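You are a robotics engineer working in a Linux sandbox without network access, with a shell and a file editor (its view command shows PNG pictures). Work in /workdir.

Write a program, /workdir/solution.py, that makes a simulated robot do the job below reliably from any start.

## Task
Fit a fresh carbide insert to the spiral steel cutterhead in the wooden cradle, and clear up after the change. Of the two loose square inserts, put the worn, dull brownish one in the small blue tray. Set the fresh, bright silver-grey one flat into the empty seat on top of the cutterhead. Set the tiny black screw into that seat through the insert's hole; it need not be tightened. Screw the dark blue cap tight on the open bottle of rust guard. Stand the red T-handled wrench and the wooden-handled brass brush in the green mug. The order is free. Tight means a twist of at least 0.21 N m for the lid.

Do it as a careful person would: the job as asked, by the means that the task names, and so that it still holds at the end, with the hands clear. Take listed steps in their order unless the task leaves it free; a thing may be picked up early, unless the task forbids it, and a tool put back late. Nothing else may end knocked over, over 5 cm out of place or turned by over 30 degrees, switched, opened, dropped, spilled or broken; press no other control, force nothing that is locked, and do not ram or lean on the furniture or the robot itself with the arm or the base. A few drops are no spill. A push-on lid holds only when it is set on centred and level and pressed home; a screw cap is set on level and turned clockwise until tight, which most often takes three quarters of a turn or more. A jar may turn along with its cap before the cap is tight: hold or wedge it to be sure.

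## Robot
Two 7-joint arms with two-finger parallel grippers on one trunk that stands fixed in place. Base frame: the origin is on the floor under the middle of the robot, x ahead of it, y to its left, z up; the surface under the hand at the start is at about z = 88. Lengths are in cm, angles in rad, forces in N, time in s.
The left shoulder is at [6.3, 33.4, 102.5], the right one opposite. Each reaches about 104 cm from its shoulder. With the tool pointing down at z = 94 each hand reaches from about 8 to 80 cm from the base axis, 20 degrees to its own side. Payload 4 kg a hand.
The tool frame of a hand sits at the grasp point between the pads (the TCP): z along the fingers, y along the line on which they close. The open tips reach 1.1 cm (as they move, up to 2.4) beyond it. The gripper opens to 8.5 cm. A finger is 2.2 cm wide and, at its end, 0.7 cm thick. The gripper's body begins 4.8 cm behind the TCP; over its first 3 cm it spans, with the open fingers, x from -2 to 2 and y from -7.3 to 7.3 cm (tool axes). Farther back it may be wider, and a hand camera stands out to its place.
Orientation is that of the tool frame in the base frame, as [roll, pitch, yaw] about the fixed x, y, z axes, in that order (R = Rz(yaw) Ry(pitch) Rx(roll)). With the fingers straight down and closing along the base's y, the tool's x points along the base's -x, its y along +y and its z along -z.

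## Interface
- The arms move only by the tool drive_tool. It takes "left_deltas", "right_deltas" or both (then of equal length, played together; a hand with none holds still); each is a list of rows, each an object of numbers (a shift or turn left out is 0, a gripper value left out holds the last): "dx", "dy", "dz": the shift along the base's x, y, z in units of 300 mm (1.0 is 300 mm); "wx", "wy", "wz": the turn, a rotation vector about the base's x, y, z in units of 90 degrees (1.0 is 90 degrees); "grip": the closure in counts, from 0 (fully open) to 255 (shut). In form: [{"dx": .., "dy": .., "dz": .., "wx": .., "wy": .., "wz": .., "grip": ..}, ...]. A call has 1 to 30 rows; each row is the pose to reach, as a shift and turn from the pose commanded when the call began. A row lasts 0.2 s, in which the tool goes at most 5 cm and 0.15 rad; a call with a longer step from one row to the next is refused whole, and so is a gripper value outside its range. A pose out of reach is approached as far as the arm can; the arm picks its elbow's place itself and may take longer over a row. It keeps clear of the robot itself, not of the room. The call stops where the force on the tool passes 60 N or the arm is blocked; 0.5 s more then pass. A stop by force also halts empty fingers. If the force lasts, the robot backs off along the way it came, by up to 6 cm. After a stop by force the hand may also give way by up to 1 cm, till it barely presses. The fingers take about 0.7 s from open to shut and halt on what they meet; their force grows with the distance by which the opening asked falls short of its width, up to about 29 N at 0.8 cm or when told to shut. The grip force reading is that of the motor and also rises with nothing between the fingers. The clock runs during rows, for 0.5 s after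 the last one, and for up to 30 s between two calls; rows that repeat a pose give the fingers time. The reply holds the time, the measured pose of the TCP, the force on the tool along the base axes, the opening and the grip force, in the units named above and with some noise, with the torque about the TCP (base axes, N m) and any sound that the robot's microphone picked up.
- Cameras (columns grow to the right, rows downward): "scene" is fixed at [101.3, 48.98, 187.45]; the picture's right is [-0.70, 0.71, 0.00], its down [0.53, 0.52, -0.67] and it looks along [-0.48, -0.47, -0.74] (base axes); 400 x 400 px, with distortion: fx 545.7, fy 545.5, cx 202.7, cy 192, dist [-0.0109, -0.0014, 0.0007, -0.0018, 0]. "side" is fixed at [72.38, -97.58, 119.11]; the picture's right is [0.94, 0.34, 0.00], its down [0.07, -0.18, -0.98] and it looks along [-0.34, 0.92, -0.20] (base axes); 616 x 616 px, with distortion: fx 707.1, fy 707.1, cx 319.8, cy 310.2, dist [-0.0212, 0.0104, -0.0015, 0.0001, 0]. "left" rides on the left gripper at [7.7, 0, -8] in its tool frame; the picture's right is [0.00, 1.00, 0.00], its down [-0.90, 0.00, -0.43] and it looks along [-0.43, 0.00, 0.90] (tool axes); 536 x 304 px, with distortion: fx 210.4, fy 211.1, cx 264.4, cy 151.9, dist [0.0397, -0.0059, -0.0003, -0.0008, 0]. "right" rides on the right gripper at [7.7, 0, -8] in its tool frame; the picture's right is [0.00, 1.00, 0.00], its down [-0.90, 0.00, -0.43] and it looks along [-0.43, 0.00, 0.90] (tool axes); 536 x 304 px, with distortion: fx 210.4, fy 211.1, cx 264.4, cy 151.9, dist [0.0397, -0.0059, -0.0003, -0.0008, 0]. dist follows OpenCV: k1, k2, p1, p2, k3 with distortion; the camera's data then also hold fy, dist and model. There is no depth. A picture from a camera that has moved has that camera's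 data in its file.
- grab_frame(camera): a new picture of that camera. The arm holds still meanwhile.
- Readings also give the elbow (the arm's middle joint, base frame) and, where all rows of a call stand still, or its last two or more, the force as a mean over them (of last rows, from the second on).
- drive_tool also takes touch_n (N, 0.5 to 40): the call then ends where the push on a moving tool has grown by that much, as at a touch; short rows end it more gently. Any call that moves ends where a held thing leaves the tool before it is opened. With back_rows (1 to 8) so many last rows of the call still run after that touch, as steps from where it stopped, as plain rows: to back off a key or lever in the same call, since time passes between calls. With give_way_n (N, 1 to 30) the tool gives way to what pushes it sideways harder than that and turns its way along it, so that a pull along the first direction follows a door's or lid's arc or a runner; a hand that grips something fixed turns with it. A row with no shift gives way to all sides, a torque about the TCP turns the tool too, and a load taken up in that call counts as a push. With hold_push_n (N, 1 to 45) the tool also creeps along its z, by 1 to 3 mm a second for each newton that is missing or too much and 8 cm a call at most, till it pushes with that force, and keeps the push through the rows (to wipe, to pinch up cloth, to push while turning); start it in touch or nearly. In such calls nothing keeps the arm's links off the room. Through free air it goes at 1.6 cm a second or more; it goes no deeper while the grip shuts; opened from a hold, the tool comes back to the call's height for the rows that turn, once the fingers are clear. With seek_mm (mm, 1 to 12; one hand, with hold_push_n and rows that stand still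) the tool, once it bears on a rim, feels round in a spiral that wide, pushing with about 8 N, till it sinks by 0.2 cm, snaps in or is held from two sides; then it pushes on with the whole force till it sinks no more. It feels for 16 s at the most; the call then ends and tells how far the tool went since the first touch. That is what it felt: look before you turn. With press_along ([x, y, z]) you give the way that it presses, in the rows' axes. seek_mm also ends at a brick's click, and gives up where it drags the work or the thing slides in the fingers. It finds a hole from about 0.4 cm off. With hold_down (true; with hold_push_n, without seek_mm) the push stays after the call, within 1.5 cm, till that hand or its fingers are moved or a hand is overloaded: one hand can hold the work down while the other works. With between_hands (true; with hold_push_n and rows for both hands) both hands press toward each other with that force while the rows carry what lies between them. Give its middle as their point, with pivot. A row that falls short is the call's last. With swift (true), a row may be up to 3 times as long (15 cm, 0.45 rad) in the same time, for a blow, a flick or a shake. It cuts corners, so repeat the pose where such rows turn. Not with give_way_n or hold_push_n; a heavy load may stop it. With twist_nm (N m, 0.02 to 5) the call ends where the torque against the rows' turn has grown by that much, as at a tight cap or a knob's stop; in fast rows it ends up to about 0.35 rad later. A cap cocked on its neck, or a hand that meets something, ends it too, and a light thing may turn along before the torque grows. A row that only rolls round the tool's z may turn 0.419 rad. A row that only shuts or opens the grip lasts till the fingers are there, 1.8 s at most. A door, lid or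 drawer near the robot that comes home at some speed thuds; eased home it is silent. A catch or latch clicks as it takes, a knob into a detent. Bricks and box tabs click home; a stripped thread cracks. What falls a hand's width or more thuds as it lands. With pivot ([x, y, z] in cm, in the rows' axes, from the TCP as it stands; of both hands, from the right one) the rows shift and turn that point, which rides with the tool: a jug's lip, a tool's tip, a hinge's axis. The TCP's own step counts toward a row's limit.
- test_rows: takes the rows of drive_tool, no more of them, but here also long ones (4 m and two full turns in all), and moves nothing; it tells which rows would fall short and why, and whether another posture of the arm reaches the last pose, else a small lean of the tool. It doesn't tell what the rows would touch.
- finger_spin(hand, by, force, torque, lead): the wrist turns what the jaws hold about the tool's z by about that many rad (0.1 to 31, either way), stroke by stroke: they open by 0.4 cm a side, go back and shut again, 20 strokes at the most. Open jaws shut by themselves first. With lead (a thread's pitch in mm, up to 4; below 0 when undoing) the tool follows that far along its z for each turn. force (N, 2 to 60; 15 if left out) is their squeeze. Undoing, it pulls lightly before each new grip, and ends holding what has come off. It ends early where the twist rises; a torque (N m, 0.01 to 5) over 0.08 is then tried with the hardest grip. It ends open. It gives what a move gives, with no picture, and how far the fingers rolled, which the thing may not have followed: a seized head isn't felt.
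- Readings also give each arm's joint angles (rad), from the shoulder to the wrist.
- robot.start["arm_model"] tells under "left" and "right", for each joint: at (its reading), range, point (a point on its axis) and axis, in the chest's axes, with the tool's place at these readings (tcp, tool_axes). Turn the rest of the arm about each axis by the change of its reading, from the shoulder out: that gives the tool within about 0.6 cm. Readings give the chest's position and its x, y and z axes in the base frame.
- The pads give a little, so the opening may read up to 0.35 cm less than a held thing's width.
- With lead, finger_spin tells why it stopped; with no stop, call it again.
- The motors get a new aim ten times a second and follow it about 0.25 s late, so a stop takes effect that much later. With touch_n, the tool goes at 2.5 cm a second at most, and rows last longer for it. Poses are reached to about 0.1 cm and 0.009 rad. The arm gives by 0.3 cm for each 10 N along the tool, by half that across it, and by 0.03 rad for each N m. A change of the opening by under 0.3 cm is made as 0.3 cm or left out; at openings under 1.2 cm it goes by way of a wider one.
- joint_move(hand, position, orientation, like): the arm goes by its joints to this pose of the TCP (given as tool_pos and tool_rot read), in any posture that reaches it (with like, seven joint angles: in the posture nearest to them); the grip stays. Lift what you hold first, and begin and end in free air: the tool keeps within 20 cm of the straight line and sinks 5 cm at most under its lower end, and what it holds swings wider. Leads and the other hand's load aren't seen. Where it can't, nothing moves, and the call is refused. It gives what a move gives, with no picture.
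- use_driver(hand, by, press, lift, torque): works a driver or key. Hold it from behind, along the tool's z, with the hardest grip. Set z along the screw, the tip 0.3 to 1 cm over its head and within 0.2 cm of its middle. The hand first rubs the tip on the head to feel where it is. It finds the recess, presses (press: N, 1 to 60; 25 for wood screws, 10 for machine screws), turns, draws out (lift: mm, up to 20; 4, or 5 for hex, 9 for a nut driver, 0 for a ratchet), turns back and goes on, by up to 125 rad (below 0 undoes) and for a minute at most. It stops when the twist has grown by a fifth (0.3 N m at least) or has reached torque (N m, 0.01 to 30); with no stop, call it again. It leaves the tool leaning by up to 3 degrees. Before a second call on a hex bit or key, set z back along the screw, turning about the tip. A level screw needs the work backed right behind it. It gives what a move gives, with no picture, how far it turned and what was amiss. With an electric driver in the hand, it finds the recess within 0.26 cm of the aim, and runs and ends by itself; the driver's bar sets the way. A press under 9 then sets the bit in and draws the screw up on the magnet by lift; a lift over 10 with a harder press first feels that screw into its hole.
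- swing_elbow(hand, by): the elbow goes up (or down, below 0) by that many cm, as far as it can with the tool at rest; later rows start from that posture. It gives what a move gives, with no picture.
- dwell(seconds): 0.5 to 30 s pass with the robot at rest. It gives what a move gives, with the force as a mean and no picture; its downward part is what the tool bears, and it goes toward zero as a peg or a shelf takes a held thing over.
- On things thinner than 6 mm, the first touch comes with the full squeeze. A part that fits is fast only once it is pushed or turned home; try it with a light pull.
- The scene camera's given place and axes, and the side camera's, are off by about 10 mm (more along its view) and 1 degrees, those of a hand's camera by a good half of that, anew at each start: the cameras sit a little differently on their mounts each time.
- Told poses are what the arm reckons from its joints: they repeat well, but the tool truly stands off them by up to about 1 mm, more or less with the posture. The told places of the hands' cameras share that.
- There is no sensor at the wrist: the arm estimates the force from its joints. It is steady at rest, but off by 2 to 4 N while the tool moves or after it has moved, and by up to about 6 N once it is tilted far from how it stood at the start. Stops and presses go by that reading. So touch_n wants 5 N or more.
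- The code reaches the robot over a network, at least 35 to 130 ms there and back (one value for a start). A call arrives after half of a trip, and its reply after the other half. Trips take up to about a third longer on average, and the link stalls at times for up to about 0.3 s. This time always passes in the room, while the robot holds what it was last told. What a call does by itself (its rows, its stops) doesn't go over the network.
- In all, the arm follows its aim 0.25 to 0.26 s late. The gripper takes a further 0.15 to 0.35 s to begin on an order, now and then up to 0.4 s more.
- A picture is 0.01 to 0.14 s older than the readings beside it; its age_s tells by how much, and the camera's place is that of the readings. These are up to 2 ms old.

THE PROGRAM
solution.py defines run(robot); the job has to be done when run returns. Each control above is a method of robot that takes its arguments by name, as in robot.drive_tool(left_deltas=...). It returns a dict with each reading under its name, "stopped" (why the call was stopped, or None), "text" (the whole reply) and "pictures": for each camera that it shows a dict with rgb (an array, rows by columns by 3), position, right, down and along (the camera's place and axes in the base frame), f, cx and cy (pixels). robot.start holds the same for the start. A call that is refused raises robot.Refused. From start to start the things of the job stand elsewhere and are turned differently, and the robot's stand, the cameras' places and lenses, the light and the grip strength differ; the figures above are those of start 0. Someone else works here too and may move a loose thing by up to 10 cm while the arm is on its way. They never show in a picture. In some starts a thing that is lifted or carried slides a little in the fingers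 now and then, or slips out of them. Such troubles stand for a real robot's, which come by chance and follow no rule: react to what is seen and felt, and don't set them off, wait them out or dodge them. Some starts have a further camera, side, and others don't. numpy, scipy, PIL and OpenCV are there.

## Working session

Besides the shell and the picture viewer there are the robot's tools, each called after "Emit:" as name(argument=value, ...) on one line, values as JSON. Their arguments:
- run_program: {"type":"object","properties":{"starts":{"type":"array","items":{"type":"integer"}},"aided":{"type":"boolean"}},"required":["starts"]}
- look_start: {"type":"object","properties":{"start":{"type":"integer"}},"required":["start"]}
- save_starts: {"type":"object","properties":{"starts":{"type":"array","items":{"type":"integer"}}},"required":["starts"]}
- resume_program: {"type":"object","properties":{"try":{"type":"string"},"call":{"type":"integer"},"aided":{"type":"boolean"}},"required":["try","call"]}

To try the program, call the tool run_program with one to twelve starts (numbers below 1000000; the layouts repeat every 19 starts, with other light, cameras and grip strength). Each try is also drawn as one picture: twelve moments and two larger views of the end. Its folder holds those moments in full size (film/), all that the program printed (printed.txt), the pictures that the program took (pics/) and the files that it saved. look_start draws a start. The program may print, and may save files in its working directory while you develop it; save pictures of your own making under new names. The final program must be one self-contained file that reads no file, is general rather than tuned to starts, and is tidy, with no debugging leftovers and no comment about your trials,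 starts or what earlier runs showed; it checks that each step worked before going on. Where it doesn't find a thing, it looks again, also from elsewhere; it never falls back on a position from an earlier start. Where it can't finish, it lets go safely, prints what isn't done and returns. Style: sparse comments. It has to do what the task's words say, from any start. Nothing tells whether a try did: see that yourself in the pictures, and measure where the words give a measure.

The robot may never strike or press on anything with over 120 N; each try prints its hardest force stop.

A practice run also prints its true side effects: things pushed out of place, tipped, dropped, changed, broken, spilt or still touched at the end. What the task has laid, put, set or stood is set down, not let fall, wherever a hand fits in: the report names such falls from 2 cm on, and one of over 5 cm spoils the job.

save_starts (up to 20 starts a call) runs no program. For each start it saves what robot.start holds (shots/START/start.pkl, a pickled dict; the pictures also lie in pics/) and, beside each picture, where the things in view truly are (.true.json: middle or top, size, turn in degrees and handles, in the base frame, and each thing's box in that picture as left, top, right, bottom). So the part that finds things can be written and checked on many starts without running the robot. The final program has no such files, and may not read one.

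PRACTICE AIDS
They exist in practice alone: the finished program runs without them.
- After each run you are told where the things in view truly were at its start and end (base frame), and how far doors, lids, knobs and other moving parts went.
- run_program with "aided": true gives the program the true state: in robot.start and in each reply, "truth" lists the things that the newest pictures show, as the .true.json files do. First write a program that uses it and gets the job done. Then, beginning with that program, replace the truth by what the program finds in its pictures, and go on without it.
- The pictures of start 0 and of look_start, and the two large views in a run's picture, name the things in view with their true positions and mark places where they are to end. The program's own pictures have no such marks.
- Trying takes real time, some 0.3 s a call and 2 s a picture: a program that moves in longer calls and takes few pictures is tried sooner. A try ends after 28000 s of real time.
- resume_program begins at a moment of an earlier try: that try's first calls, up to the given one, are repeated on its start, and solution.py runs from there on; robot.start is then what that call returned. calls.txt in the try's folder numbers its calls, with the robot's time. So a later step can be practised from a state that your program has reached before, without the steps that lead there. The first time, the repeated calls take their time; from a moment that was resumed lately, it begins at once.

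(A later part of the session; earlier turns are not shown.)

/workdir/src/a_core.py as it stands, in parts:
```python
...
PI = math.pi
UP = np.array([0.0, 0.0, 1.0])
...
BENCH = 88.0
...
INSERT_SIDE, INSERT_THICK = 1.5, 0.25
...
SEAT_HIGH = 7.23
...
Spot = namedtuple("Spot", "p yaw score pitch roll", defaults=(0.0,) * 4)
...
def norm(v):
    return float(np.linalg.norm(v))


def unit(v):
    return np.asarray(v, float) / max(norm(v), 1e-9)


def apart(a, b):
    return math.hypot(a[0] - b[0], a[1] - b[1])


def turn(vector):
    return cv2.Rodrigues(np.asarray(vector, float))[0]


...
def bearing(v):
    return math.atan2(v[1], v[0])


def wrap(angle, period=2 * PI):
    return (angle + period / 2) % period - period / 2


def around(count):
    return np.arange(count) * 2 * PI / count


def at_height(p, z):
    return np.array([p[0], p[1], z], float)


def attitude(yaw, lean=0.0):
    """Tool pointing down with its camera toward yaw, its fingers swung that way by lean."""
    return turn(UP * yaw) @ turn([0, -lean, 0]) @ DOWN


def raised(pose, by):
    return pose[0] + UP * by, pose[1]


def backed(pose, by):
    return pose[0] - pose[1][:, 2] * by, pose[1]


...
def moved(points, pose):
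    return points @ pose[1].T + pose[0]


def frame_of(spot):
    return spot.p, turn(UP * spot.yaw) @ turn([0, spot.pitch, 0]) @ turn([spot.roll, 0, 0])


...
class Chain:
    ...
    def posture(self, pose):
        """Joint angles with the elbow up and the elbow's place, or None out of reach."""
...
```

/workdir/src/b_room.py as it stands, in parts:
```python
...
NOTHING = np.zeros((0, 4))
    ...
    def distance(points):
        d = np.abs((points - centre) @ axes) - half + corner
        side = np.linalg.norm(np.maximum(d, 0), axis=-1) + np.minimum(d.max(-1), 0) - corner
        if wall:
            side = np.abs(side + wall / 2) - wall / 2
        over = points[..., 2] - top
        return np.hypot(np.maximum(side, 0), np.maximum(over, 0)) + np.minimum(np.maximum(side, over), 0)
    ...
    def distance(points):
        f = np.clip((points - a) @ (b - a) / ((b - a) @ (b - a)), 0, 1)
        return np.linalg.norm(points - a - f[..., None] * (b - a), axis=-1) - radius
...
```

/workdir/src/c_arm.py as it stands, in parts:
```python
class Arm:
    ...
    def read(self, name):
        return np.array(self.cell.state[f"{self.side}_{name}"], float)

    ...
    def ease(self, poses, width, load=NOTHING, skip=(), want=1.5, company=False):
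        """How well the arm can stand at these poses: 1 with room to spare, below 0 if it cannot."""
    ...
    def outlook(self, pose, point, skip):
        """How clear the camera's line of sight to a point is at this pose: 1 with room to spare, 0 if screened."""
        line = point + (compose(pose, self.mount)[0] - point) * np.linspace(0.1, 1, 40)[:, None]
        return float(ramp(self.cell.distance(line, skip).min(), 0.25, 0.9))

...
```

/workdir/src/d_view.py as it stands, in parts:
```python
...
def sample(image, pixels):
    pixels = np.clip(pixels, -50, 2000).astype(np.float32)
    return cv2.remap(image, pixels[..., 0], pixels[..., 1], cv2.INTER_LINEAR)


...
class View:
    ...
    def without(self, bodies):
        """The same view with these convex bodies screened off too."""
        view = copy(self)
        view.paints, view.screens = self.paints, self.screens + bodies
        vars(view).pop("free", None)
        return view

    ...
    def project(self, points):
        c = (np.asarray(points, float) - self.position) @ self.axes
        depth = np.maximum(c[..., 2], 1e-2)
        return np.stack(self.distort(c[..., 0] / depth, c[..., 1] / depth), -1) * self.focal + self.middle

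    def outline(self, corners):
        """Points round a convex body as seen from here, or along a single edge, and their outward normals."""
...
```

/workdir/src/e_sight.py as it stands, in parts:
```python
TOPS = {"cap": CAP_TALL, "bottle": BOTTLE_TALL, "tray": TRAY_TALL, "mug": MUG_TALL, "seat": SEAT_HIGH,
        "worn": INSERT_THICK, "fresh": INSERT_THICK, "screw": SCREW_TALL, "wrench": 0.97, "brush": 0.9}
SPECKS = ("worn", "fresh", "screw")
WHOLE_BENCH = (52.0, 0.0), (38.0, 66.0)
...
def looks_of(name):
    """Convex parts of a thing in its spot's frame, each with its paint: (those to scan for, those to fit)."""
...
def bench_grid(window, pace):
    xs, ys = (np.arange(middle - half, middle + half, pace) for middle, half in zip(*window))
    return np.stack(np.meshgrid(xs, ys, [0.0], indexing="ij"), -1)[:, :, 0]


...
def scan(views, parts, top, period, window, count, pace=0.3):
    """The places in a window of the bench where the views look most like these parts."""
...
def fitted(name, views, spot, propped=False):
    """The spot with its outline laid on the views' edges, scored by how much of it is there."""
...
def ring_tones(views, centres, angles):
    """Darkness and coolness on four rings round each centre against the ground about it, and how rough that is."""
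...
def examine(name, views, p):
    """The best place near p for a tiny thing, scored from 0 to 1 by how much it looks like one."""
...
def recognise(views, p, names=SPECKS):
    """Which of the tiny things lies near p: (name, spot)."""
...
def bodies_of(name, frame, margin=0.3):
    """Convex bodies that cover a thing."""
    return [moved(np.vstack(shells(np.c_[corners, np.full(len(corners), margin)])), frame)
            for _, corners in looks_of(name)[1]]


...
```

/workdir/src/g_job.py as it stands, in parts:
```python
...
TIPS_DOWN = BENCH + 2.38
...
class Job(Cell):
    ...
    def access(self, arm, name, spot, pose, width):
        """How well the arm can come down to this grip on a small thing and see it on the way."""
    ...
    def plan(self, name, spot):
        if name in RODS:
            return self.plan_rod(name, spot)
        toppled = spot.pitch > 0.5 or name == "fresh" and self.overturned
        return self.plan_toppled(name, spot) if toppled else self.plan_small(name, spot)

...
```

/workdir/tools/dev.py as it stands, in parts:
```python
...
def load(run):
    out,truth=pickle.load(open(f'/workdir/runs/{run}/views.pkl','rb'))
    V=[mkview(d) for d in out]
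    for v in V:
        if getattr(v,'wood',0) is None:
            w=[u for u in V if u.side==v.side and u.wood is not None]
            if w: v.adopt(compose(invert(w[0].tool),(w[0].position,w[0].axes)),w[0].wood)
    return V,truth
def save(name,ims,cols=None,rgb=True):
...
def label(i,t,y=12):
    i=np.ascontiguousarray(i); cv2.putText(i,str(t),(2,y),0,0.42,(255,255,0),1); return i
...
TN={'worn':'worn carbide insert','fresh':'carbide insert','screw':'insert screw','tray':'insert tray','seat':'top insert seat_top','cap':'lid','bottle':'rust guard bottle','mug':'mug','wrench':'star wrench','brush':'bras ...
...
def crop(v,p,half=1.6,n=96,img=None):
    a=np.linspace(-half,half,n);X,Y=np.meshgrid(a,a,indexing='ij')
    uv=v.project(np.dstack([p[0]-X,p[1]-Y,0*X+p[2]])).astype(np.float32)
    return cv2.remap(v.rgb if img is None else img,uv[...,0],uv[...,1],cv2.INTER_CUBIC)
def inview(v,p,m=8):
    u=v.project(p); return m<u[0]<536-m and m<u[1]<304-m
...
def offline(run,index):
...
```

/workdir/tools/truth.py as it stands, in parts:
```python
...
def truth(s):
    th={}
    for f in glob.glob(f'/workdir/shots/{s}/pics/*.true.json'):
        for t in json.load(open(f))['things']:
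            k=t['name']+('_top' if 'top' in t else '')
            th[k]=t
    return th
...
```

```bash
cd /workdir; sed -n 1,75p runs/058_start104/log.txt | cut -c1-190; sed -n 1,58p src/x_dev.py | grep -n "views\|spots" 
```

```text
  reset right [-0.17  0.21  0.05  1.   -0.01  1.94  0.01]
  reset left [-0.17  0.21  0.05  1.   -0.01  1.94  0.02]
  calibrated left 1.0 wood [5.09 0.34 0.01]
  calibrated right 1.0 wood [5.12 0.39 0.01]
  locate cap 12 score 0.97 at [ 30.1 -24.9] yaw 0 err [0.08 0.09] 0 cpu 1.48
  locate bottle 12 score 0.79 at [ 26.  -34.6] yaw 0 err [-0.12  0.06] -0 cpu 2.2
  locate tray 12 score 0.84 at [43.5 -7.5] yaw -84 err [-0.06  0.14] 0 cpu 1.03
  locate mug 12 score 0.94 at [39.3 27.2] yaw 126 err [0.   0.02] 3 cpu 1.74
  locate seat 12 NONE true {'yaw': -108.0} cpu 3.85
  locate worn 12 score 0.82 at [ 25.7 -27.7] yaw 73 err [0.29 0.11] -3 cpu 2.24
  locate fresh 12 score 0.89 at [51.4 -9.3] yaw 89 err [-0.02  0.25] -0 cpu 2.21
  locate screw 12 score 0.98 at [ 36.2 -16.2] yaw 0 err [0.01 0.13] -0 cpu 2.28
  locate wrench 12 score 0.88 at [ 66.5 -19.5  89. ] ypr [-45.   0.   0.] err [0.03 0.32 0.02] 1 tilt 1 z [87.8, 90.0] cpu 2.41
  locate brush 12 score 0.76 at [60.8 -3.1 88.9] ypr [ 93.   0. 180.] err [0.02 0.01 0.  ] -0 tilt 90 z [88.0, 89.8] cpu 8.21
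== step cap #34 t 65.6
  sight cap v12 score 1.00 at [ 30.1 -24.9] yaw 0 err [0.05 0.11] 0
  sight cap v13 score 1.00 at [ 30.  -24.9] yaw 0 err [-0.    0.08] 0
  plan cap right 0.89 True [ 30.  -24.9  90.4] yaw 0 lean 0 cpu 0.5
  feel False right #40 t 102.8 [ 30.03 -24.92  90.6 ] F [ 2.4 -1.   1.9] open 4.57 0.1
  load cap v14 share 0.94 [-0.07 -0.    1.01] pitch 0.0 err [-0.02 -0.07  0.04] tilt 0 open 2.95 23.6
  took right #44 t 107.4 [ 29.96 -24.93  93.67] F [ 1.6 -1.8 -2.2] open 2.95 23.6
  sight bottle v15 score 0.75 at [ 26.  -34.6] yaw 0 err [-0.09  0.06] -0
  raised elbow left 3.85 -> 0.24 [ 0.61  0.77 -0.19  1.54 -1.27  1.05  2.19]
  sight bottle v16 score 0.74 at [ 26.  -34.6] yaw 0 err [-0.08  0.11] -0
  hold [ 26.  -34.6  95. ] yaw -120 lean 66
  holding left #54 t 127.2 [ 26.04 -34.6   95.01] F [-1.3  0.8  1.4] open 5.72 23.7
  sight bottle v17 score 0.70 at [ 25.9 -34.6] yaw 0 err [-0.04  0.13] -0
   # 57 drive_tool 132.8 ['stopped in row 14 (right hand): touch']
  feel True right #57 t 132.8 [ 26.   -34.58 105.96] F [2.4 1.5 2.6] open 2.95 23.7
   keys ['stopped', 'text', 'time_s', 'chest position', 'chest axes', 'fingers rolled', 'strokes', 'truth', 'pictures']
   # 58 finger_spin 161.7 ['fingers rolled: 4.538', 'strokes: 4', 'stopped: the twist at the wrist rose to the torque asked for']
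  confirm cap v18 share 0.56 off [0.14 0.  ]
   result cap {'centre': [26.0, -34.7, 103.8], 'yaw': 0.0, 'tilt': 0, 'foot_top_z': [103.0, 104.6]}
== step worn #63 t 168.5
  locate worn 1 NONE true {'centre': [25.4, -27.8, 88.1], 'yaw': 76.0, 'tilt': 0, 'foot_top_z': [88.0, 88.2]} cpu 0.2
  sight worn v19 NONE true {'centre': [25.4, -27.8, 88.1], 'yaw': 76.0, 'tilt': 0, 'foot_top_z': [88.0, 88.2]}
  locate worn 2 score 0.75 at [ 25.3 -27.9] yaw 72 err [-0.07 -0.08] -4 cpu 0.39
   !! moved rust guard bottle [26.0, -34.7, 96.1] -> [26.2, -35.2, 96.1] yaw 31.0 32.0 tilt 0
   !! moved lid [26.0, -34.7, 103.8] -> [26.2, -35.2, 103.8] yaw 0.0 0.0 tilt 0
  sight worn v22 score 0.81 at [ 25.7 -27.9] yaw 76 err [ 0.31 -0.11] 0
   !! moved rust guard bottle [26.2, -35.2, 96.1] -> [26.9, -36.9, 96.1] yaw 32.0 36.0 tilt 0
   !! moved lid [26.2, -35.2, 103.8] -> [26.9, -36.9, 103.8] yaw 0.0 5.0 tilt 0
  locate worn 1 score 0.95 at [ 30.4 -22.9] yaw 84 err [-0.26 -0.31] 1 cpu 0.19
  sight worn v23 score 0.95 at [ 30.4 -22.9] yaw 84 err [-0.26 -0.31] 1
  locate worn 1 score 0.76 at [ 31.9 -21.5] yaw 83 err [-0.   -0.06] 0 cpu 0.19
  sight worn v24 score 0.76 at [ 31.9 -21.5] yaw 83 err [-0.   -0.06] 0
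  sight worn v25 score 0.71 at [ 31.9 -21.4] yaw 84 err [-0.03 -0.05] 1
  sight worn v26 score 0.79 at [ 31.9 -21.5] yaw 83 err [-0.01 -0.06] 0
  plan worn left 1.55 True [ 31.9 -21.5  90.4] yaw 173 lean 0 cpu 1.89
   # 91 drive_tool 208.1 ['stopped in row 11 (left hand): touch']
  feel True left #91 t 208.1 [ 31.94 -21.45  90.41] F [-1.3  1.7  2.1] open 2.27 0.2
    squeeze 1.42 1.48 24.0 90.43
   # 95 drive_tool 216.0 ['stopped in row 4 (left hand): the held thing left the tool; the commanded pose is now the measured one']
    squeeze 1.44 1.48 1.2 90.42
    squeeze 1.42 1.48 24.2 90.42
    squeeze 1.44 1.48 1.1 90.44
    squeeze 1.42 1.48 2.3 90.43
  squeezed left #101 t 226.2 [ 31.9  -21.72  90.43] F [-0.6  2.5  5.2] open 1.48 2.3
  load worn v27 share 0.93 [ 0.04 -0.    2.18] pitch 0.0 err [ 0.03 -0.07  0.05] tilt 0 open 1.48 2.6
  took left #103 t 228.2 [ 31.89 -21.37  93.16] F [-0.3  1.6 -0.4] open 1.48 2.6
  sight tray v28 score 0.99 at [43.5 -7.6] yaw -84 err [-0.07 -0.04] 0
   # 107 drive_tool 235.5 ['stopped in row 12 (left hand): touch']
  feel True left #107 t 235.5 [43.56 -7.65 90.81] F [-0.1  0.1  2.2] open 1.48 2.8
  confirm worn v29 share 0.98 off [ 0.04 -0.02]
   result worn {'centre': [43.5, -7.7, 88.5], 'yaw': 96.0, 'tilt': 0, 'foot_top_z': [88.4, 88.6]}
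== step fresh #110 t 238.5
  reset left [-0.2   0.21  0.01  1.   -0.    1.94  0.  ]
  locate seat 12 NONE true {'yaw': -108.0} cpu 3.03
  locate seat 12 NONE true {'yaw': -108.0} cpu 3.29
  TROUBLE in find the seat is nowhere to be seen
  TROUBLE in approach the seat is nowhere to be seen
  TROUBLE in take the seat is nowhere to be seen
== step fresh #173 t 350.4
  locate seat 12 NONE true {'yaw': -108.0} cpu 2.98
  locate seat 12 score 0.88 at [52.9  7.1] yaw -18 err [-0.05  0.1 ] 0 cpu 3.26
6:DEV=dict(n=0,truth={},views=[],tag='start',cell=None)
40:    d.update(side=self.side,tag=fr[0]+' '+str(DEV.get('what')),calls=fr,truth=dict(DEV['truth']),seen=list(DEV['new']),n=DEV['n'],held=self.held.name if self.held else None,cur=DEV.get('cur'),grasp=self.grasp,spots={k:tuple(x) for k,x in self.cell.spots.items()},index=len(DEV['views']))
41:    DEV['views'].append(d)
```

```bash
cd /workdir/tools; cat > /tmp/a.py <<'E'
exec(open('/workdir/tools/dev.py').read())
V,T=load('058_start106')
ims=[]
for name,p in (('true',[39.8,-5.7,88.25]),('f1',[81.2,-10.9,88.25])):
    for i,v in enumerate(V[:12]):
        if inview(v,p): ims.append(label(crop(v,p,2.4,128),f'{name}{i} {sample(v.free,v.project(np.array(p))[None,None])[0,0]:.0f}'))
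for p,ii in (([81.2,-10.9,88.25],(19,20,21,22)),([84.5,-22.5,88.25],(20,21,22,23)),([97.4,-22.7,88.25],(24,25))):
    for i in ii:
        if inview(V[i],p): ims.append(label(crop(V[i],p,2.4,128),f'{p[0]} v{i}'))
save('a',ims,8)
g=scan(V[:12],looks_of('worn')[0],BENCH+INSERT_THICK,1e-6,WHOLE_BENCH,36)
for k,s in enumerate(g):
    n,r=recognise(V[:12],s.p)
    if n or apart(s.p,[39.8,-5.7])<2: print(k,s.p,round(s.score,2),n,r.p,r.score)
p=np.array([39.8,-5.7,88.25])
e=examine('worn',V[:12],p); print(e, fitted('worn',V[:12],e))
E
python3 /tmp/a.py
```

```text
0 [48.3  -4.1  88.25] 0.59 screw [48.381 -3.927 88.77 ] 0.9824561403508771
1 [ 81.9  -10.7   88.25] 0.5 worn [ 81.213 -10.866  88.25 ] 0.49778298308536606
2 [39.6  -5.6  88.25] 0.48 worn [39.884 -5.7   88.25 ] 0.32078903438217565
5 [40.8  -9.8  88.25] 0.43 fresh [41.076 -9.499 88.25 ] 0.8716969849333238
9 [54.9  33.7  88.25] 0.41 worn [55.773 33.549 88.25 ] 0.22907909278276
21 [59.7  33.4  88.25] 0.36 worn [59.961 33.565 88.25 ] 0.20730074167132384
Spot(p=array([39.92, -5.7 , 88.25]), yaw=np.float64(0.1369891461496311), score=np.float64(0.46870410361624193), pitch=0.0, roll=0.0) Spot(p=array([39.885, -5.7  , 88.25 ]), yaw=np.float64(0.14788225770797875), score=0.6974358974358974, pitch=np.float64(0.0), roll=np.float64(0.0))
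```

View /workdir/view/a.png

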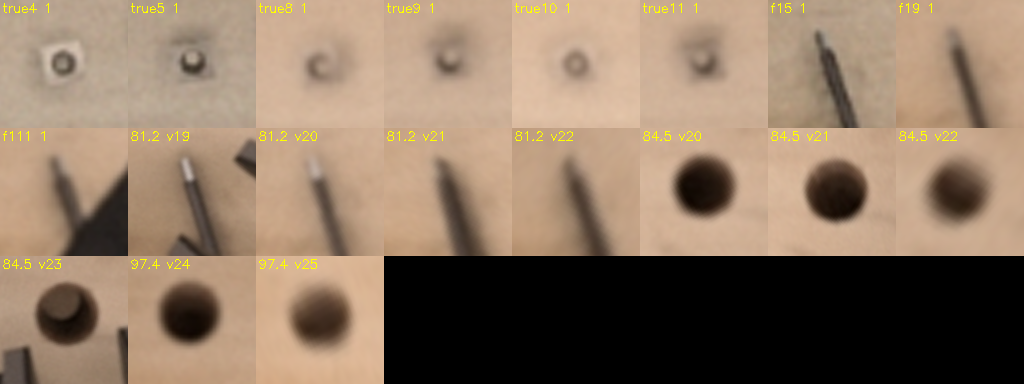

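```bash
cd /workdir/tools; cat > /tmp/a.py <<'E'
exec(open('/workdir/tools/dev.py').read())
job,V=offline('058_start104',22)
def split_attitude(R):
    axis = np.cross(-UP, R[:, 2]); swing = unit(axis) * math.atan2(norm(axis), -R[2, 2])
    return math.degrees(norm(swing)), math.degrees(bearing((turn(-swing) @ R)[:, 0]))
for i in range(19,25): print(i,V[i].side,V[i].tag,V[i].n,V[i].tool[0],split_attitude(V[i].tool[1]),list(V[i].spots))
E
sed -i 's/job.shapes\[.seat.\])\]/job.shapes.get("seat",job.shapes["robot"]))]/' dev.py; cat >> /tmp/a.py <<'E'
print(job.spots['worn'],job.spots['bottle'])
p=job.plan('worn',job.spots['worn']); print(p.score,p.arm.side,p.pose[0],split_attitude(p.pose[1]),p.direct)
spot=job.spots['worn']
for arm in job.arms:
  for yaw,lean in product(spot.yaw+around(4),(0,.22,-.22,.42,-.42)):
    R = attitude(yaw, lean); corner = R @ [-0.6 * np.sign(lean), 0, TIPS_DOWN - BENCH - 0.5]
    pose = at_height(spot.p, BENCH + 0.5) - corner, R
    poses = [raised(pose, 0.5), backed(pose, 3), raised(backed(pose, 3), 2.5)]
    print(arm.side,round(math.degrees(wrap(yaw))),lean,round(job.access(arm,'worn',spot,pose,2.3),2),round(arm.ease(poses,2.3,skip=('worn',)),2), round(min(arm.outlook(each, spot.p, ('worn',)) for each in poses[1:]),2))
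ims=[label(V[i].rgb.copy(),i) for i in (19,22,23,24)]
save('a',ims,2)
E
python3 /tmp/a.py; sed -n 63,85p ../runs/058_start104/calls.txt | cut -c1-150
```

```text
19 left sight worn 67 [ 26.11 -26.25  95.72] (24.00709477432338, -106.53225616930908) ['bottle', 'tray', 'mug', 'worn', 'fresh', 'screw', 'wrench', 'brush']
20 left find worn 70 [ 30.32 -20.3  107.73] (26.18540007302825, -120.25994067205878) ['bottle', 'tray', 'mug', 'fresh', 'screw', 'wrench', 'brush']
21 left find worn 72 [ 27.35 -25.23 105.45] (8.424976467585239, -119.70604024830254) ['bottle', 'tray', 'mug', 'fresh', 'screw', 'wrench', 'brush']
22 left sight worn 75 [ 25.39 -27.8   95.77] (0.09125232892150534, -18.62112834175176) ['bottle', 'tray', 'mug', 'fresh', 'screw', 'wrench', 'brush', 'worn']
23 left sight worn 77 [ 25.74 -28.01  92.45] (0.03395654940842932, -13.80828286265284) ['bottle', 'tray', 'mug', 'fresh', 'screw', 'wrench', 'brush', 'worn']
24 left sight worn 82 [ 30.44 -22.97  95.91] (0.1195168235453792, 173.7208374402273) ['bottle', 'tray', 'mug', 'fresh', 'screw', 'wrench', 'brush', 'worn']
Spot(p=array([ 25.332, -27.881,  88.25 ]), yaw=np.float64(1.2493104652963902), score=np.float64(0.746268656716418), pitch=np.float64(0.0), roll=np.float64(0.0)) Spot(p=array([ 25.862, -34.566, 104.3  ]), yaw=np.float64(0.0), score=0.695364238410596, pitch=np.float64(0.0), roll=np.float64(0.0))
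-0.9776864179150729 left [ 25.332 -27.881  90.38 ] (0.0, -18.419783036991756) True
right 72 0 -1.91 -1.41 1.0
right 72 0.22 -4.96 -4.96 1.0
right 72 -0.22 -0.87 -0.37 1.0
right 72 0.42 -5.02 -5.02 1.0
right 72 -0.42 -0.75 -0.25 1.0
right 162 0 -3.02 -1.02 0.0
right 162 0.22 -2.45 -1.86 0.94
right 162 -0.22 -5.01 -5.01 0.0
right 162 0.42 -2.63 -2.13 1.0
right 162 -0.42 -5.13 -5.13 0.0
right -108 0 -3.13 -1.13 0.0
right -108 0.22 -3.0 -1.0 0.0
right -108 -0.22 -4.96 -4.96 0.0
right -108 0.42 -0.75 -0.25 1.0
right -108 -0.42 -5.02 -5.02 0.0
right -18 0 -1.52 -1.02 1.0
right -18 0.22 -5.01 -5.01 1.0
right -18 -0.22 -2.36 -1.86 1.0
right -18 0.42 -5.13 -5.13 1.0
right -18 -0.42 -2.62 -2.12 1.0
left 72 0 -1.89 -1.39 1.0
left 72 0.22 -9.0 -9.0 1.0
left 72 -0.22 -0.85 -0.35 1.0
left 72 0.42 -9.0 -9.0 1.0
left 72 -0.42 -0.72 -0.22 1.0
left 162 0 -3.0 -1.0 0.0
left 162 0.22 -2.44 -1.86 0.95
left 162 -0.22 -2.18 -0.18 0.0
left 162 0.42 -9.0 -9.0 1.0
left 162 -0.42 -2.17 -0.17 0.0
left -108 0 -3.11 -1.11 0.0
left -108 0.22 -2.88 -0.96 0.06
left -108 -0.22 -9.0 -9.0 0.0
left -108 0.42 -0.72 -0.22 1.0
left -108 -0.42 -9.0 -9.0 0.0
left -18 0 -1.5 -1.0 1.0
left -18 0.22 -0.68 -0.18 1.0
left -18 -0.22 -2.36 -1.86 1.0
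left -18 0.42 -0.67 -0.17 1.0
left -18 -0.42 -9.0 -9.0 1.0
63 168.6 s grab_frame
64 170.9 s drive_tool
65 172.6 s drive_tool
66 176.2 s drive_tool
67 176.3 s grab_frame
68 177.5 s drive_tool
69 179.0 s drive_tool
70 179.2 s grab_frame
71 180.9 s drive_tool
72 181.0 s grab_frame
73 182.3 s drive_tool
74 186.3 s drive_tool
75 186.4 s grab_frame
76 187.8 s drive_tool
77 188.0 s grab_frame
78 189.2 s drive_tool
79 190.1 s drive_tool
80 196.7 s drive_tool
81 197.5 s drive_tool
82 197.6 s grab_frame
83 198.9 s drive_tool
84 199.8 s drive_tool
85 201.0 s drive_tool
```

```bash
cd /workdir/tools; cat > /tmp/a.py <<'E'
exec(open('/workdir/tools/dev.py').read())
job,V=offline('058_start104',22)
spot=job.spots['worn']; arm=job.arms[1]
for yaw,lean in ((72,-.42),(-18,.22),(-18,.42),(-18,0)):
    R = attitude(math.radians(yaw), lean); corner = R @ [-0.6 * np.sign(lean), 0, TIPS_DOWN - BENCH - 0.5]
    pose = at_height(spot.p, BENCH + 0.5) - corner, R
    poses = [raised(pose, 0.5), backed(pose, 3), raised(backed(pose, 3), 2.5)]
    balls=arm.balls(poses,[arm.chain.posture(p)[1] for p in poses],2.3,NOTHING)
    print(yaw,lean,{n:round(float((job.distance(balls[...,:3],only=(n,))-balls[...,3]).min()),2) for n in job.shapes if n in('bottle','clutter','robot')})
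g=bench_grid(WHOLE_BENCH,0.25)
d=job.distance(g+UP*88.8,only=('clutter',)); k=job.distance(g+UP*88.1,skip=('clutter','robot'))
im=np.dstack([(d<0.1)*255,(k<0)*255,0*d])[::-1,::-1]
tot=0;cnt=0
for v in V[:12]:
    px=v.project(g+UP*88); s=sample(v.free,px); tot=tot+sample(v.rgb.astype(np.float32),px)*s[...,None]; cnt=cnt+s
save('a',[im,(tot/np.maximum(cnt,1)[...,None])[::-1,::-1]]+[label(V[i].rgb.copy(),i) for i in (19,22)],2)
# seat
for period in (PI,):
    parts=looks_of('seat')[0]
    for guess in scan(V[:12],parts,BENCH+SEAT_HIGH,PI,WHOLE_BENCH,12)[:5]:
        f=fitted('seat',V[:12],guess._replace(yaw=wrap(guess.yaw,PI))); print(guess.p,guess.yaw,guess.score,'->',f.p,f.yaw,f.score)
E
python3 /tmp/a.py; grep -h "locate seat 12" ../runs/05[5-8]*/log.txt | awk '{print $5}' | sort | uniq -c | tr '\n' ' '
```

```text
72 -0.42 {'robot': 4.27, 'clutter': -0.41, 'bottle': 1.82}
-18 0.22 {'robot': 4.05, 'clutter': 0.18, 'bottle': -0.37}
-18 0.42 {'robot': 3.07, 'clutter': -0.32, 'bottle': 0.57}
-18 0 {'robot': 4.02, 'clutter': 0.18, 'bottle': -1.58}
[52.908  7.108 95.23 ] 2.827433388230814 0.1698346734046936 -> [52.884  7.045 95.23 ] -0.3180187842200587 0.8333333333333334
[46.308 36.208 95.23 ] 0.0 0.15214486420154572 -> [46.218 36.149 95.23 ] 0.023131911929789365 0.5168539325842697
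[46.308 41.908 95.23 ] 0.0 0.14865438640117645 -> [46.18  41.937 95.23 ] 0.0365381811257231 0.49206349206349204
[55.008 11.008 95.23 ] 0.10471975511965977 0.14683853089809418 -> [54.964 10.846 95.23 ] 0.09037914697062673 0.5368421052631579
[25.008 42.208 95.23 ] 0.0 0.14301127195358276 -> [25.048 42.196 95.23 ] 0.03856398333015655 0.4411764705882353
      1 0.88       1 0.91       2 0.94       3 0.95       9 0.96       7 0.97       8 0.98       5 0.99       1 1.00       4 true 
```

View /workdir/view/a.png

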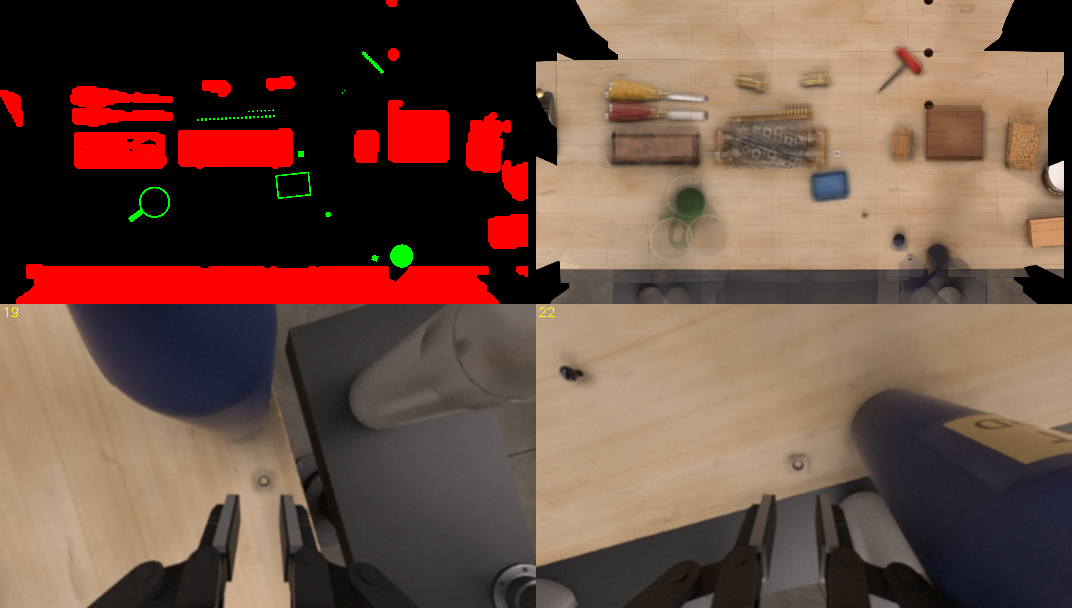

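```bash
cd /workdir/tools; ls ../runs/*/views.pkl | wc -l; ls ../runs/*/views.pkl | sed 's#../runs/##; s#_.*##' | uniq -c | tr '\n' ' '; cat > /tmp/stat.py <<'E'
exec(open('/workdir/tools/dev.py').read())
import pickle
def truepos(V,name):
    for v in V[11::-1]:
        t=v.truth.get(TN[name])
        if t: return np.array(t.get('centre',t.get('top')),float)
out={}
runs=sorted(os.path.basename(os.path.dirname(f)) for f in glob.glob('/workdir/runs/05[3-8]_*/views.pkl'))
for run in runs[int(sys.argv[1])::2]:
    V,T=load(run)
    if len(V)<14: continue
    known={k:Spot(*x) for k,x in V[12].spots.items()}
    S=V[:12]
    seat=[]
    for guess in scan(S,looks_of('seat')[0],BENCH+SEAT_HIGH,PI,WHOLE_BENCH,12):
        f=fitted('seat',S,guess._replace(yaw=wrap(guess.yaw,PI))); seat.append((apart(f.p,truepos(V,'seat'))<0.5,f.score,guess.score))
    W=[v.without([b for n in known if n not in SPECKS for b in bodies_of(n,frame_of(known[n]))]) for v in S]
    rows=[]
    for g in scan(W,looks_of('worn')[0],BENCH+INSERT_THICK,1e-6,WHOLE_BENCH,36):
        n,r=recognise(W,g.p)
        if n:
            t=[k for k in SPECKS if truepos(V,k) is not None and apart(truepos(V,k),r.p)<0.6]
            tones,rough=ring_tones(W,r.p[None],around(24)); rows.append((n,t[0] if t else None,r.score,r.p,tones.mean(2)[0],rough[0]))
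    out[run]=seat,rows
pickle.dump(out,open(f'/tmp/stat{sys.argv[1]}.pkl','wb'))
E
(python3 /tmp/stat.py 0 & python3 /tmp/stat.py 1; wait); cat > /tmp/b.py <<'E'
import pickle,numpy as np
np.set_printoptions(precision=2,suppress=True,linewidth=200)
o={**pickle.load(open('/tmp/stat0.pkl','rb')),**pickle.load(open('/tmp/stat1.pkl','rb'))}
print(len(o))
print('seat true',np.sort([max([s for t,s,g in seat if t] or [0]) for seat,_ in o.values()])[:8])
print('seat false',np.sort([max([s for t,s,g in seat if not t]) for seat,_ in o.values()])[-8:])
for n in ('worn','fresh','screw'):
    print(n,'true',np.sort([max([r[2] for r in rows if r[0]==n and r[1]==n] or [0]) for _,rows in o.values()])[:12])
    print(n,'false',np.sort([max([r[2] for r in rows if r[0]==n and r[1]!=n] or [0]) for _,rows in o.values()])[-12:])
    a=np.array([r[4] for _,rows in o.values() for r in rows if r[0]==n and r[1]==n])
    print(' dark',a[...,0].min(0),a[...,0].max(0),'cool',a[...,1].min(0),a[...,1].max(0))
for run,(_,rows) in o.items():
    for r in rows:
        if r[0]!=r[1] and r[2]>0.3: print(run,r[:4],r[4][:,0],r[4][:,1])
E
python3 /tmp/b.py
```

```text
149
      6 005       1 006       1 007       1 008       1 009       4 010       1 011       1 014       1 015       1 016       1 017       1 018       6 019       6 020       1 021       3 022       1 023       1 024       8 025       1 026       6 027       3 029       6 030       6 031       1 032       1 033       2 038       1 040       3 041       3 042       3 043       1 045       6 046       8 047      12 049       1 052       1 053       1 054       1 055      12 056      12 057      12 058 39
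seat true [0.83 0.91 0.94 0.94 0.95 0.95 0.95 0.96]
seat false [0.69 0.73 0.73 0.74 0.76 0.76 0.77 0.77]
worn true [0.   0.   0.   0.32 0.53 0.59 0.63 0.7  0.7  0.71 0.74 0.76]
worn false [0.3  0.31 0.33 0.34 0.34 0.35 0.36 0.38 0.41 0.48 0.61 0.67]
 dark [ 0.14  0.25  0.09  0.05 -0.  ] [0.31 0.45 0.26 0.12 0.  ] cool [ 0.   -0.02  0.01  0.01 -0.  ] [0.05 0.06 0.09 0.04 0.  ]
fresh true [0.   0.   0.   0.68 0.69 0.7  0.72 0.87 0.89 0.9  0.92 0.93]
fresh false [0.   0.   0.   0.   0.   0.   0.   0.   0.   0.   0.   0.31]
 dark [ 0.1  -0.05 -0.27 -0.15 -0.  ] [ 0.25  0.16 -0.03 -0.01  0.  ] cool [ 0.1   0.18  0.18  0.1  -0.  ] [0.19 0.28 0.29 0.19 0.  ]
screw true [0.   0.   0.   0.83 0.92 0.93 0.93 0.94 0.95 0.97 0.97 0.98]
screw false [0.   0.   0.   0.   0.   0.   0.   0.   0.   0.18 0.26 0.51]
 dark [ 0.81  0.38  0.12  0.03 -0.  ] [1.1  0.61 0.18 0.06 0.  ] cool [ 0.09  0.03  0.01 -0.01 -0.  ] [0.22 0.09 0.04 0.02 0.  ]
058_start105 ('worn', None, np.float64(0.341109514466025), array([60.  , 28.47, 88.25])) [0.53 0.39 0.15 0.01 0.  ] [ 0.11  0.1   0.09  0.06 -0.  ]
058_start107 ('worn', None, np.float64(0.34564045587286185), array([64.92, 28.39, 88.25])) [ 0.51  0.38  0.12 -0.01 -0.  ] [ 0.1   0.09  0.08  0.06 -0.  ]
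058_start109 ('worn', None, np.float64(0.33803661325083795), array([61.28, 23.35, 88.25])) [0.51 0.44 0.26 0.09 0.  ] [0.09 0.07 0.05 0.04 0.  ]
056_start74 ('worn', None, np.float64(0.3842981499790189), array([30.17, 30.42, 88.25])) [0.47 0.33 0.2  0.08 0.  ] [0.02 0.02 0.01 0.01 0.  ]
056_start78 ('worn', None, np.float64(0.3095973352491588), array([61.17, 38.37, 88.25])) [ 0.47  0.39  0.25  0.09 -0.  ] [0.05 0.04 0.04 0.03 0.  ]
056_start78 ('worn', None, np.float64(0.3509339061330752), array([60.69, 38.31, 88.25])) [0.51 0.39 0.26 0.1  0.  ] [0.05 0.03 0.03 0.03 0.  ]
056_start78 ('worn', None, np.float64(0.3635774415832827), array([64.97, 38.4 , 88.25])) [ 0.45  0.37  0.15 -0.02  0.  ] [ 0.16  0.15  0.14  0.1  -0.  ]
056_start80 ('worn', None, np.float64(0.3072781489564248), array([55.91, 33.31, 88.25])) [0.53 0.44 0.27 0.15 0.  ] [ 0.04  0.04  0.04  0.03 -0.  ]
057_start90 ('worn', None, np.float64(0.6666666666666666), array([ 71.2 , -27.26,  88.25])) [0. 0. 0. 0. 0.] [0. 0. 0. 0. 0.]
057_start90 ('worn', None, np.float64(0.6363636363636364), array([52.13, 60.84, 88.25])) [0. 0. 0. 0. 0.] [0. 0. 0. 0. 0.]
057_start92 ('screw', None, np.float64(0.509613255638381), array([51.44, 60.82, 88.77])) [0.85 0.56 0.2  0.06 0.  ] [0.08 0.02 0.   0.   0.  ]
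057_start92 ('worn', None, np.float64(0.3585771653767126), array([ 76.25, -32.56,  88.25])) [ 1.63  1.64  1.57  1.02 -0.  ] [-0.3  -0.32 -0.34 -0.21  0.  ]
057_start92 ('fresh', None, np.float64(0.30722040419648733), array([65.14, 23.54, 88.25])) [0.47 0.4  0.2  0.02 0.  ] [ 0.16  0.16  0.14  0.1  -0.  ]
057_start92 ('worn', None, np.float64(0.48099804062573637), array([ 62.78, -15.25,  88.25])) [0. 0. 0. 0. 0.] [0. 0. 0. 0. 0.]
057_start92 ('worn', None, np.float64(0.4376637626557578), array([ 76.24, -32.58,  88.25])) [1.62 1.64 1.57 1.   0.  ] [-0.3  -0.32 -0.34 -0.21  0.  ]
058_start100 ('worn', None, np.float64(0.4043599854449439), array([61.04, 18.39, 88.25])) [ 0.5   0.42  0.29  0.15 -0.  ] [0.04 0.04 0.03 0.03 0.  ]
058_start100 ('worn', None, np.float64(0.41237126925912043), array([65.07, 18.44, 88.25])) [ 0.47  0.36  0.19  0.04 -0.  ] [0.16 0.15 0.13 0.09 0.  ]
058_start100 ('worn', None, np.float64(0.3992072177174769), array([60.83, 18.39, 88.25])) [ 0.51  0.43  0.3   0.15 -0.  ] [0.04 0.03 0.03 0.03 0.  ]
058_start102 ('worn', None, np.float64(0.3255501282911097), array([64.89, 28.31, 88.25])) [ 0.48  0.36  0.14  0.   -0.  ] [ 0.1   0.09  0.08  0.05 -0.  ]
058_start104 ('worn', None, np.float64(0.36895952818433203), array([60.96, 23.38, 88.25])) [0.52 0.4  0.27 0.13 0.  ] [0.06 0.05 0.04 0.03 0.  ]
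058_start104 ('worn', None, np.float64(0.6090729241907358), array([35.75, 30.63, 88.25])) [0.44 0.36 0.2  0.1  0.  ] [ 0.01  0.02  0.01  0.01 -0.  ]
```

```bash
cd /workdir/tools; cat > /tmp/a.py <<'E'
exec(open('/workdir/tools/dev.py').read())
def parts(name,views,p):
    centres, angles = bench_grid((p[:2], (0.66, 0.66)), 0.06).reshape(-1, 3) + UP * (BENCH + TOPS[name]), around(24)
    tones, rough = ring_tones(views, centres, angles)
    rings = tones.mean(2)
    dark, face = rings[..., 0].T, (rings[:, 2] - rings[:, 3]) * [1, 2]
    rim, edge = dark[1] - (dark[0] + dark[2]) / 2, np.linalg.norm(face, axis=1)
    at=np.argmax(rim+edge); e=examine(name,views,p)
    return np.r_[dark[:4,at],rings[at,2,1],rough[at],np.abs(tones[at, 2, :, 0] - dark[2, at]).mean(),rim[at]+edge[at],e.score,fitted(name,views,e).score]
if __name__=='__main__':
  print('dark0..3 cool rough even rim+edge merit share')
  V,T=load('058_start104'); print(parts('worn',[V[19]],np.array([25.7,-27.7,88.25])), fitted('worn',[V[19]],Spot(np.array([25.7,-27.7,88.25]),math.radians(73))))
  V,T=load('058_start106'); print(parts('worn',V[:12],np.array([39.8,-5.7,88.25])))
  for i in (4,5,8,9,10,11): print(i,parts('worn',[V[i]],np.array([39.8,-5.7,88.25])))
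  print('holes',parts('worn',V[20:23],np.array([84.5,-22.5,88.25])),parts('worn',V[24:26],np.array([97.4,-22.7,88.25])))
  rows={'worn':[],'fresh':[]}
  for f in sorted(glob.glob('/workdir/runs/05[6-8]_*/views.pkl')):
    V,T=load(f.split('/')[3])
    for v in V[12:]:
        for n in rows:
            t=v.truth.get(TN[n])
            if t and v.tag in('sight '+n,'find '+n) and t['centre'][2]<88.2 and inview(v,np.array(t['centre'])): rows[n].append(parts(n,[v],np.array(t['centre'])))
  for n in rows:
    a=np.array(rows[n]); a=np.c_[a,a[:,0]-a[:,1]]; print(n,len(a)); print(np.percentile(a,[0,3,50,97,100],axis=0))
E
python3 /tmp/a.py
```

```text
dark0..3 cool rough even rim+edge merit share
[0.073 0.468 0.18  0.128 0.05  0.026 0.03  0.431 1.    0.63 ] Spot(p=array([ 25.64 , -27.896,  88.25 ]), yaw=np.float64(1.294258890119243), score=0.42592592592592593, pitch=np.float64(0.0), roll=np.float64(0.0))
[0.266 0.267 0.129 0.065 0.022 0.016 0.053 0.136 0.469 0.697]
4 [ 0.262  0.266 -0.03  -0.001  0.041  0.024  0.047  0.201  1.     0.643]
5 [0.104 0.413 0.186 0.088 0.022 0.024 0.076 0.367 1.    0.733]
8 [0.175 0.254 0.159 0.063 0.02  0.016 0.038 0.183 0.857 0.5  ]
9 [0.157 0.309 0.221 0.097 0.011 0.018 0.054 0.243 1.    0.733]
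10 [0.272 0.261 0.105 0.032 0.023 0.014 0.022 0.147 0.557 0.643]
11 [0.196 0.34  0.261 0.123 0.001 0.015 0.077 0.249 1.    0.867]
holes [ 1.405  1.312  1.07   0.624 -0.231  0.059  0.109  0.571  0.613  0.946] [ 1.348  1.253  0.988  0.555 -0.194  0.056  0.125  0.555  0.672  0.962]
worn 100
[[ 0.     0.    -0.336 -0.039  0.     0.017  0.     0.     0.     0.    -0.58 ]
 [ 0.047  0.221 -0.205 -0.021  0.017  0.019  0.021  0.249  0.693  0.645 -0.541]
 [ 0.149  0.523  0.16   0.148  0.064  0.032  0.045  0.494  1.     0.919 -0.354]
 [ 0.326  0.674  0.464  0.248  0.12   0.053  0.107  0.774  1.     1.    -0.082]
 [ 0.397  0.792  0.535  0.296  0.139  1.     0.18   0.865  1.     1.     0.053]]
fresh 90
[[ 0.    -0.141 -0.556 -0.24   0.     0.024  0.     0.     0.     0.    -0.209]
 [ 0.025 -0.062 -0.488 -0.141  0.218  0.026  0.003  0.241  0.688  0.956 -0.173]
 [ 0.153  0.2   -0.169  0.022  0.273  0.037  0.04   0.518  1.     1.    -0.035]
 [ 0.343  0.351  0.194  0.174  0.338  0.056  0.109  0.78   1.     1.     0.201]
 [ 0.369  0.367  0.291  0.186  0.348  1.     0.146  0.976  1.     1.     0.301]]
```

```bash
cd /workdir/tools; grep -n -A14 "== step wrench" ../runs/058_start101/log.txt | cut -c1-150 | head -3; grep "mug" ../runs/058_start101/log.txt | cut -c1-150; grep -h "sight mug" ../runs/05[6-8]*/log.txt | grep -v NONE | sed 's/.*score \([0-9.]*\).*err \[\(.*\)\].*/\1 \2/' | awk '{printf "%s:%.2f ", $1, sqrt($2*$2+$3*$3)}' | tr ' ' '\n' | sort | head -24 | tr '\n' ' '; cat > /tmp/a.py <<'E'
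exec(open('/workdir/tools/dev.py').read())
V,T=load('058_start101')
ims=[]
for i in (47,50,55,58):
    v=V[i]; im=v.rgb.copy(); im[v.free<0.5]//=2
    t=Spot(np.array([31.4,28.2,97.5]))
    for paint,c in looks_of('mug')[1]:
        for u in v.project(v.outline(moved(c,frame_of(t)))[0])[::2]: cv2.circle(im,tuple(np.round(u).astype(int)),0,(255,0,0),-1)
    ims.append(label(im,f'{i} {v.tag}'))
save('a',ims,2)
E
python3 /tmp/a.py
```

```text
101:== step wrench #172 t 383.0
102-  sight wrench v45 score 0.97 at [74.8 -9.1 89. ] ypr [177.   0.   0.] err [-0.02  0.06  0.02] 0 tilt 1 z [87.8, 90.0]
103-  sight wrench v46 score 0.96 at [74.8 -9.2 89. ] ypr [177.   0.   0.] err [-0.03  0.05  0.02] 0 tilt 1 z [87.8, 90.0]
  locate mug 12 score 0.97 at [31.3 28.1] yaw 342 err [-0.1  -0.09] 3 cpu 1.79
  sight mug v47 score 0.61 at [31.5 27. ] yaw -18 err [ 0.14 -1.19] 3 BIG
  locate mug 1 NONE true {'centre': [33.1, 27.5, 92.7], 'yaw': -21.0, 'tilt': 0, 'foot_top_z': [88.0, 97.5]} cpu 0.04
  sight mug v50 NONE true {'centre': [33.1, 27.5, 92.7], 'yaw': -21.0, 'tilt': 0, 'foot_top_z': [88.0, 97.5]}
  locate mug 2 score 0.88 at [31.4 28.1] yaw 0 err [ 0.07 -0.09] 21 cpu 0.08
  sight mug v55 score 0.66 at [31.4 27.3] yaw 0 err [ 0.09 -0.83] 21 BIG
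  sight mug v58 score 0.88 at [31.4 28. ] yaw 0 err [ 0.08 -0.19] 21
  sight mug v65 score 0.97 at [31.3 28.2] yaw 0 err [-0.06  0.01] 21
0.61:1.20 0.66:0.83 0.75:0.15 0.78:0.14 0.79:0.14 0.80:0.13 0.81:0.04 0.81:0.33 0.82:0.07 0.82:0.13 0.83:0.04 0.83:0.08 0.83:0.12 0.83:0.22 0.84:0.07 0.84:0.16 0.84:0.18 0.84:0.38 0.85:0.04 0.85:0.08 0.85:0.08 0.85:0.18 0.85:0.19 0.85:0.29 
```

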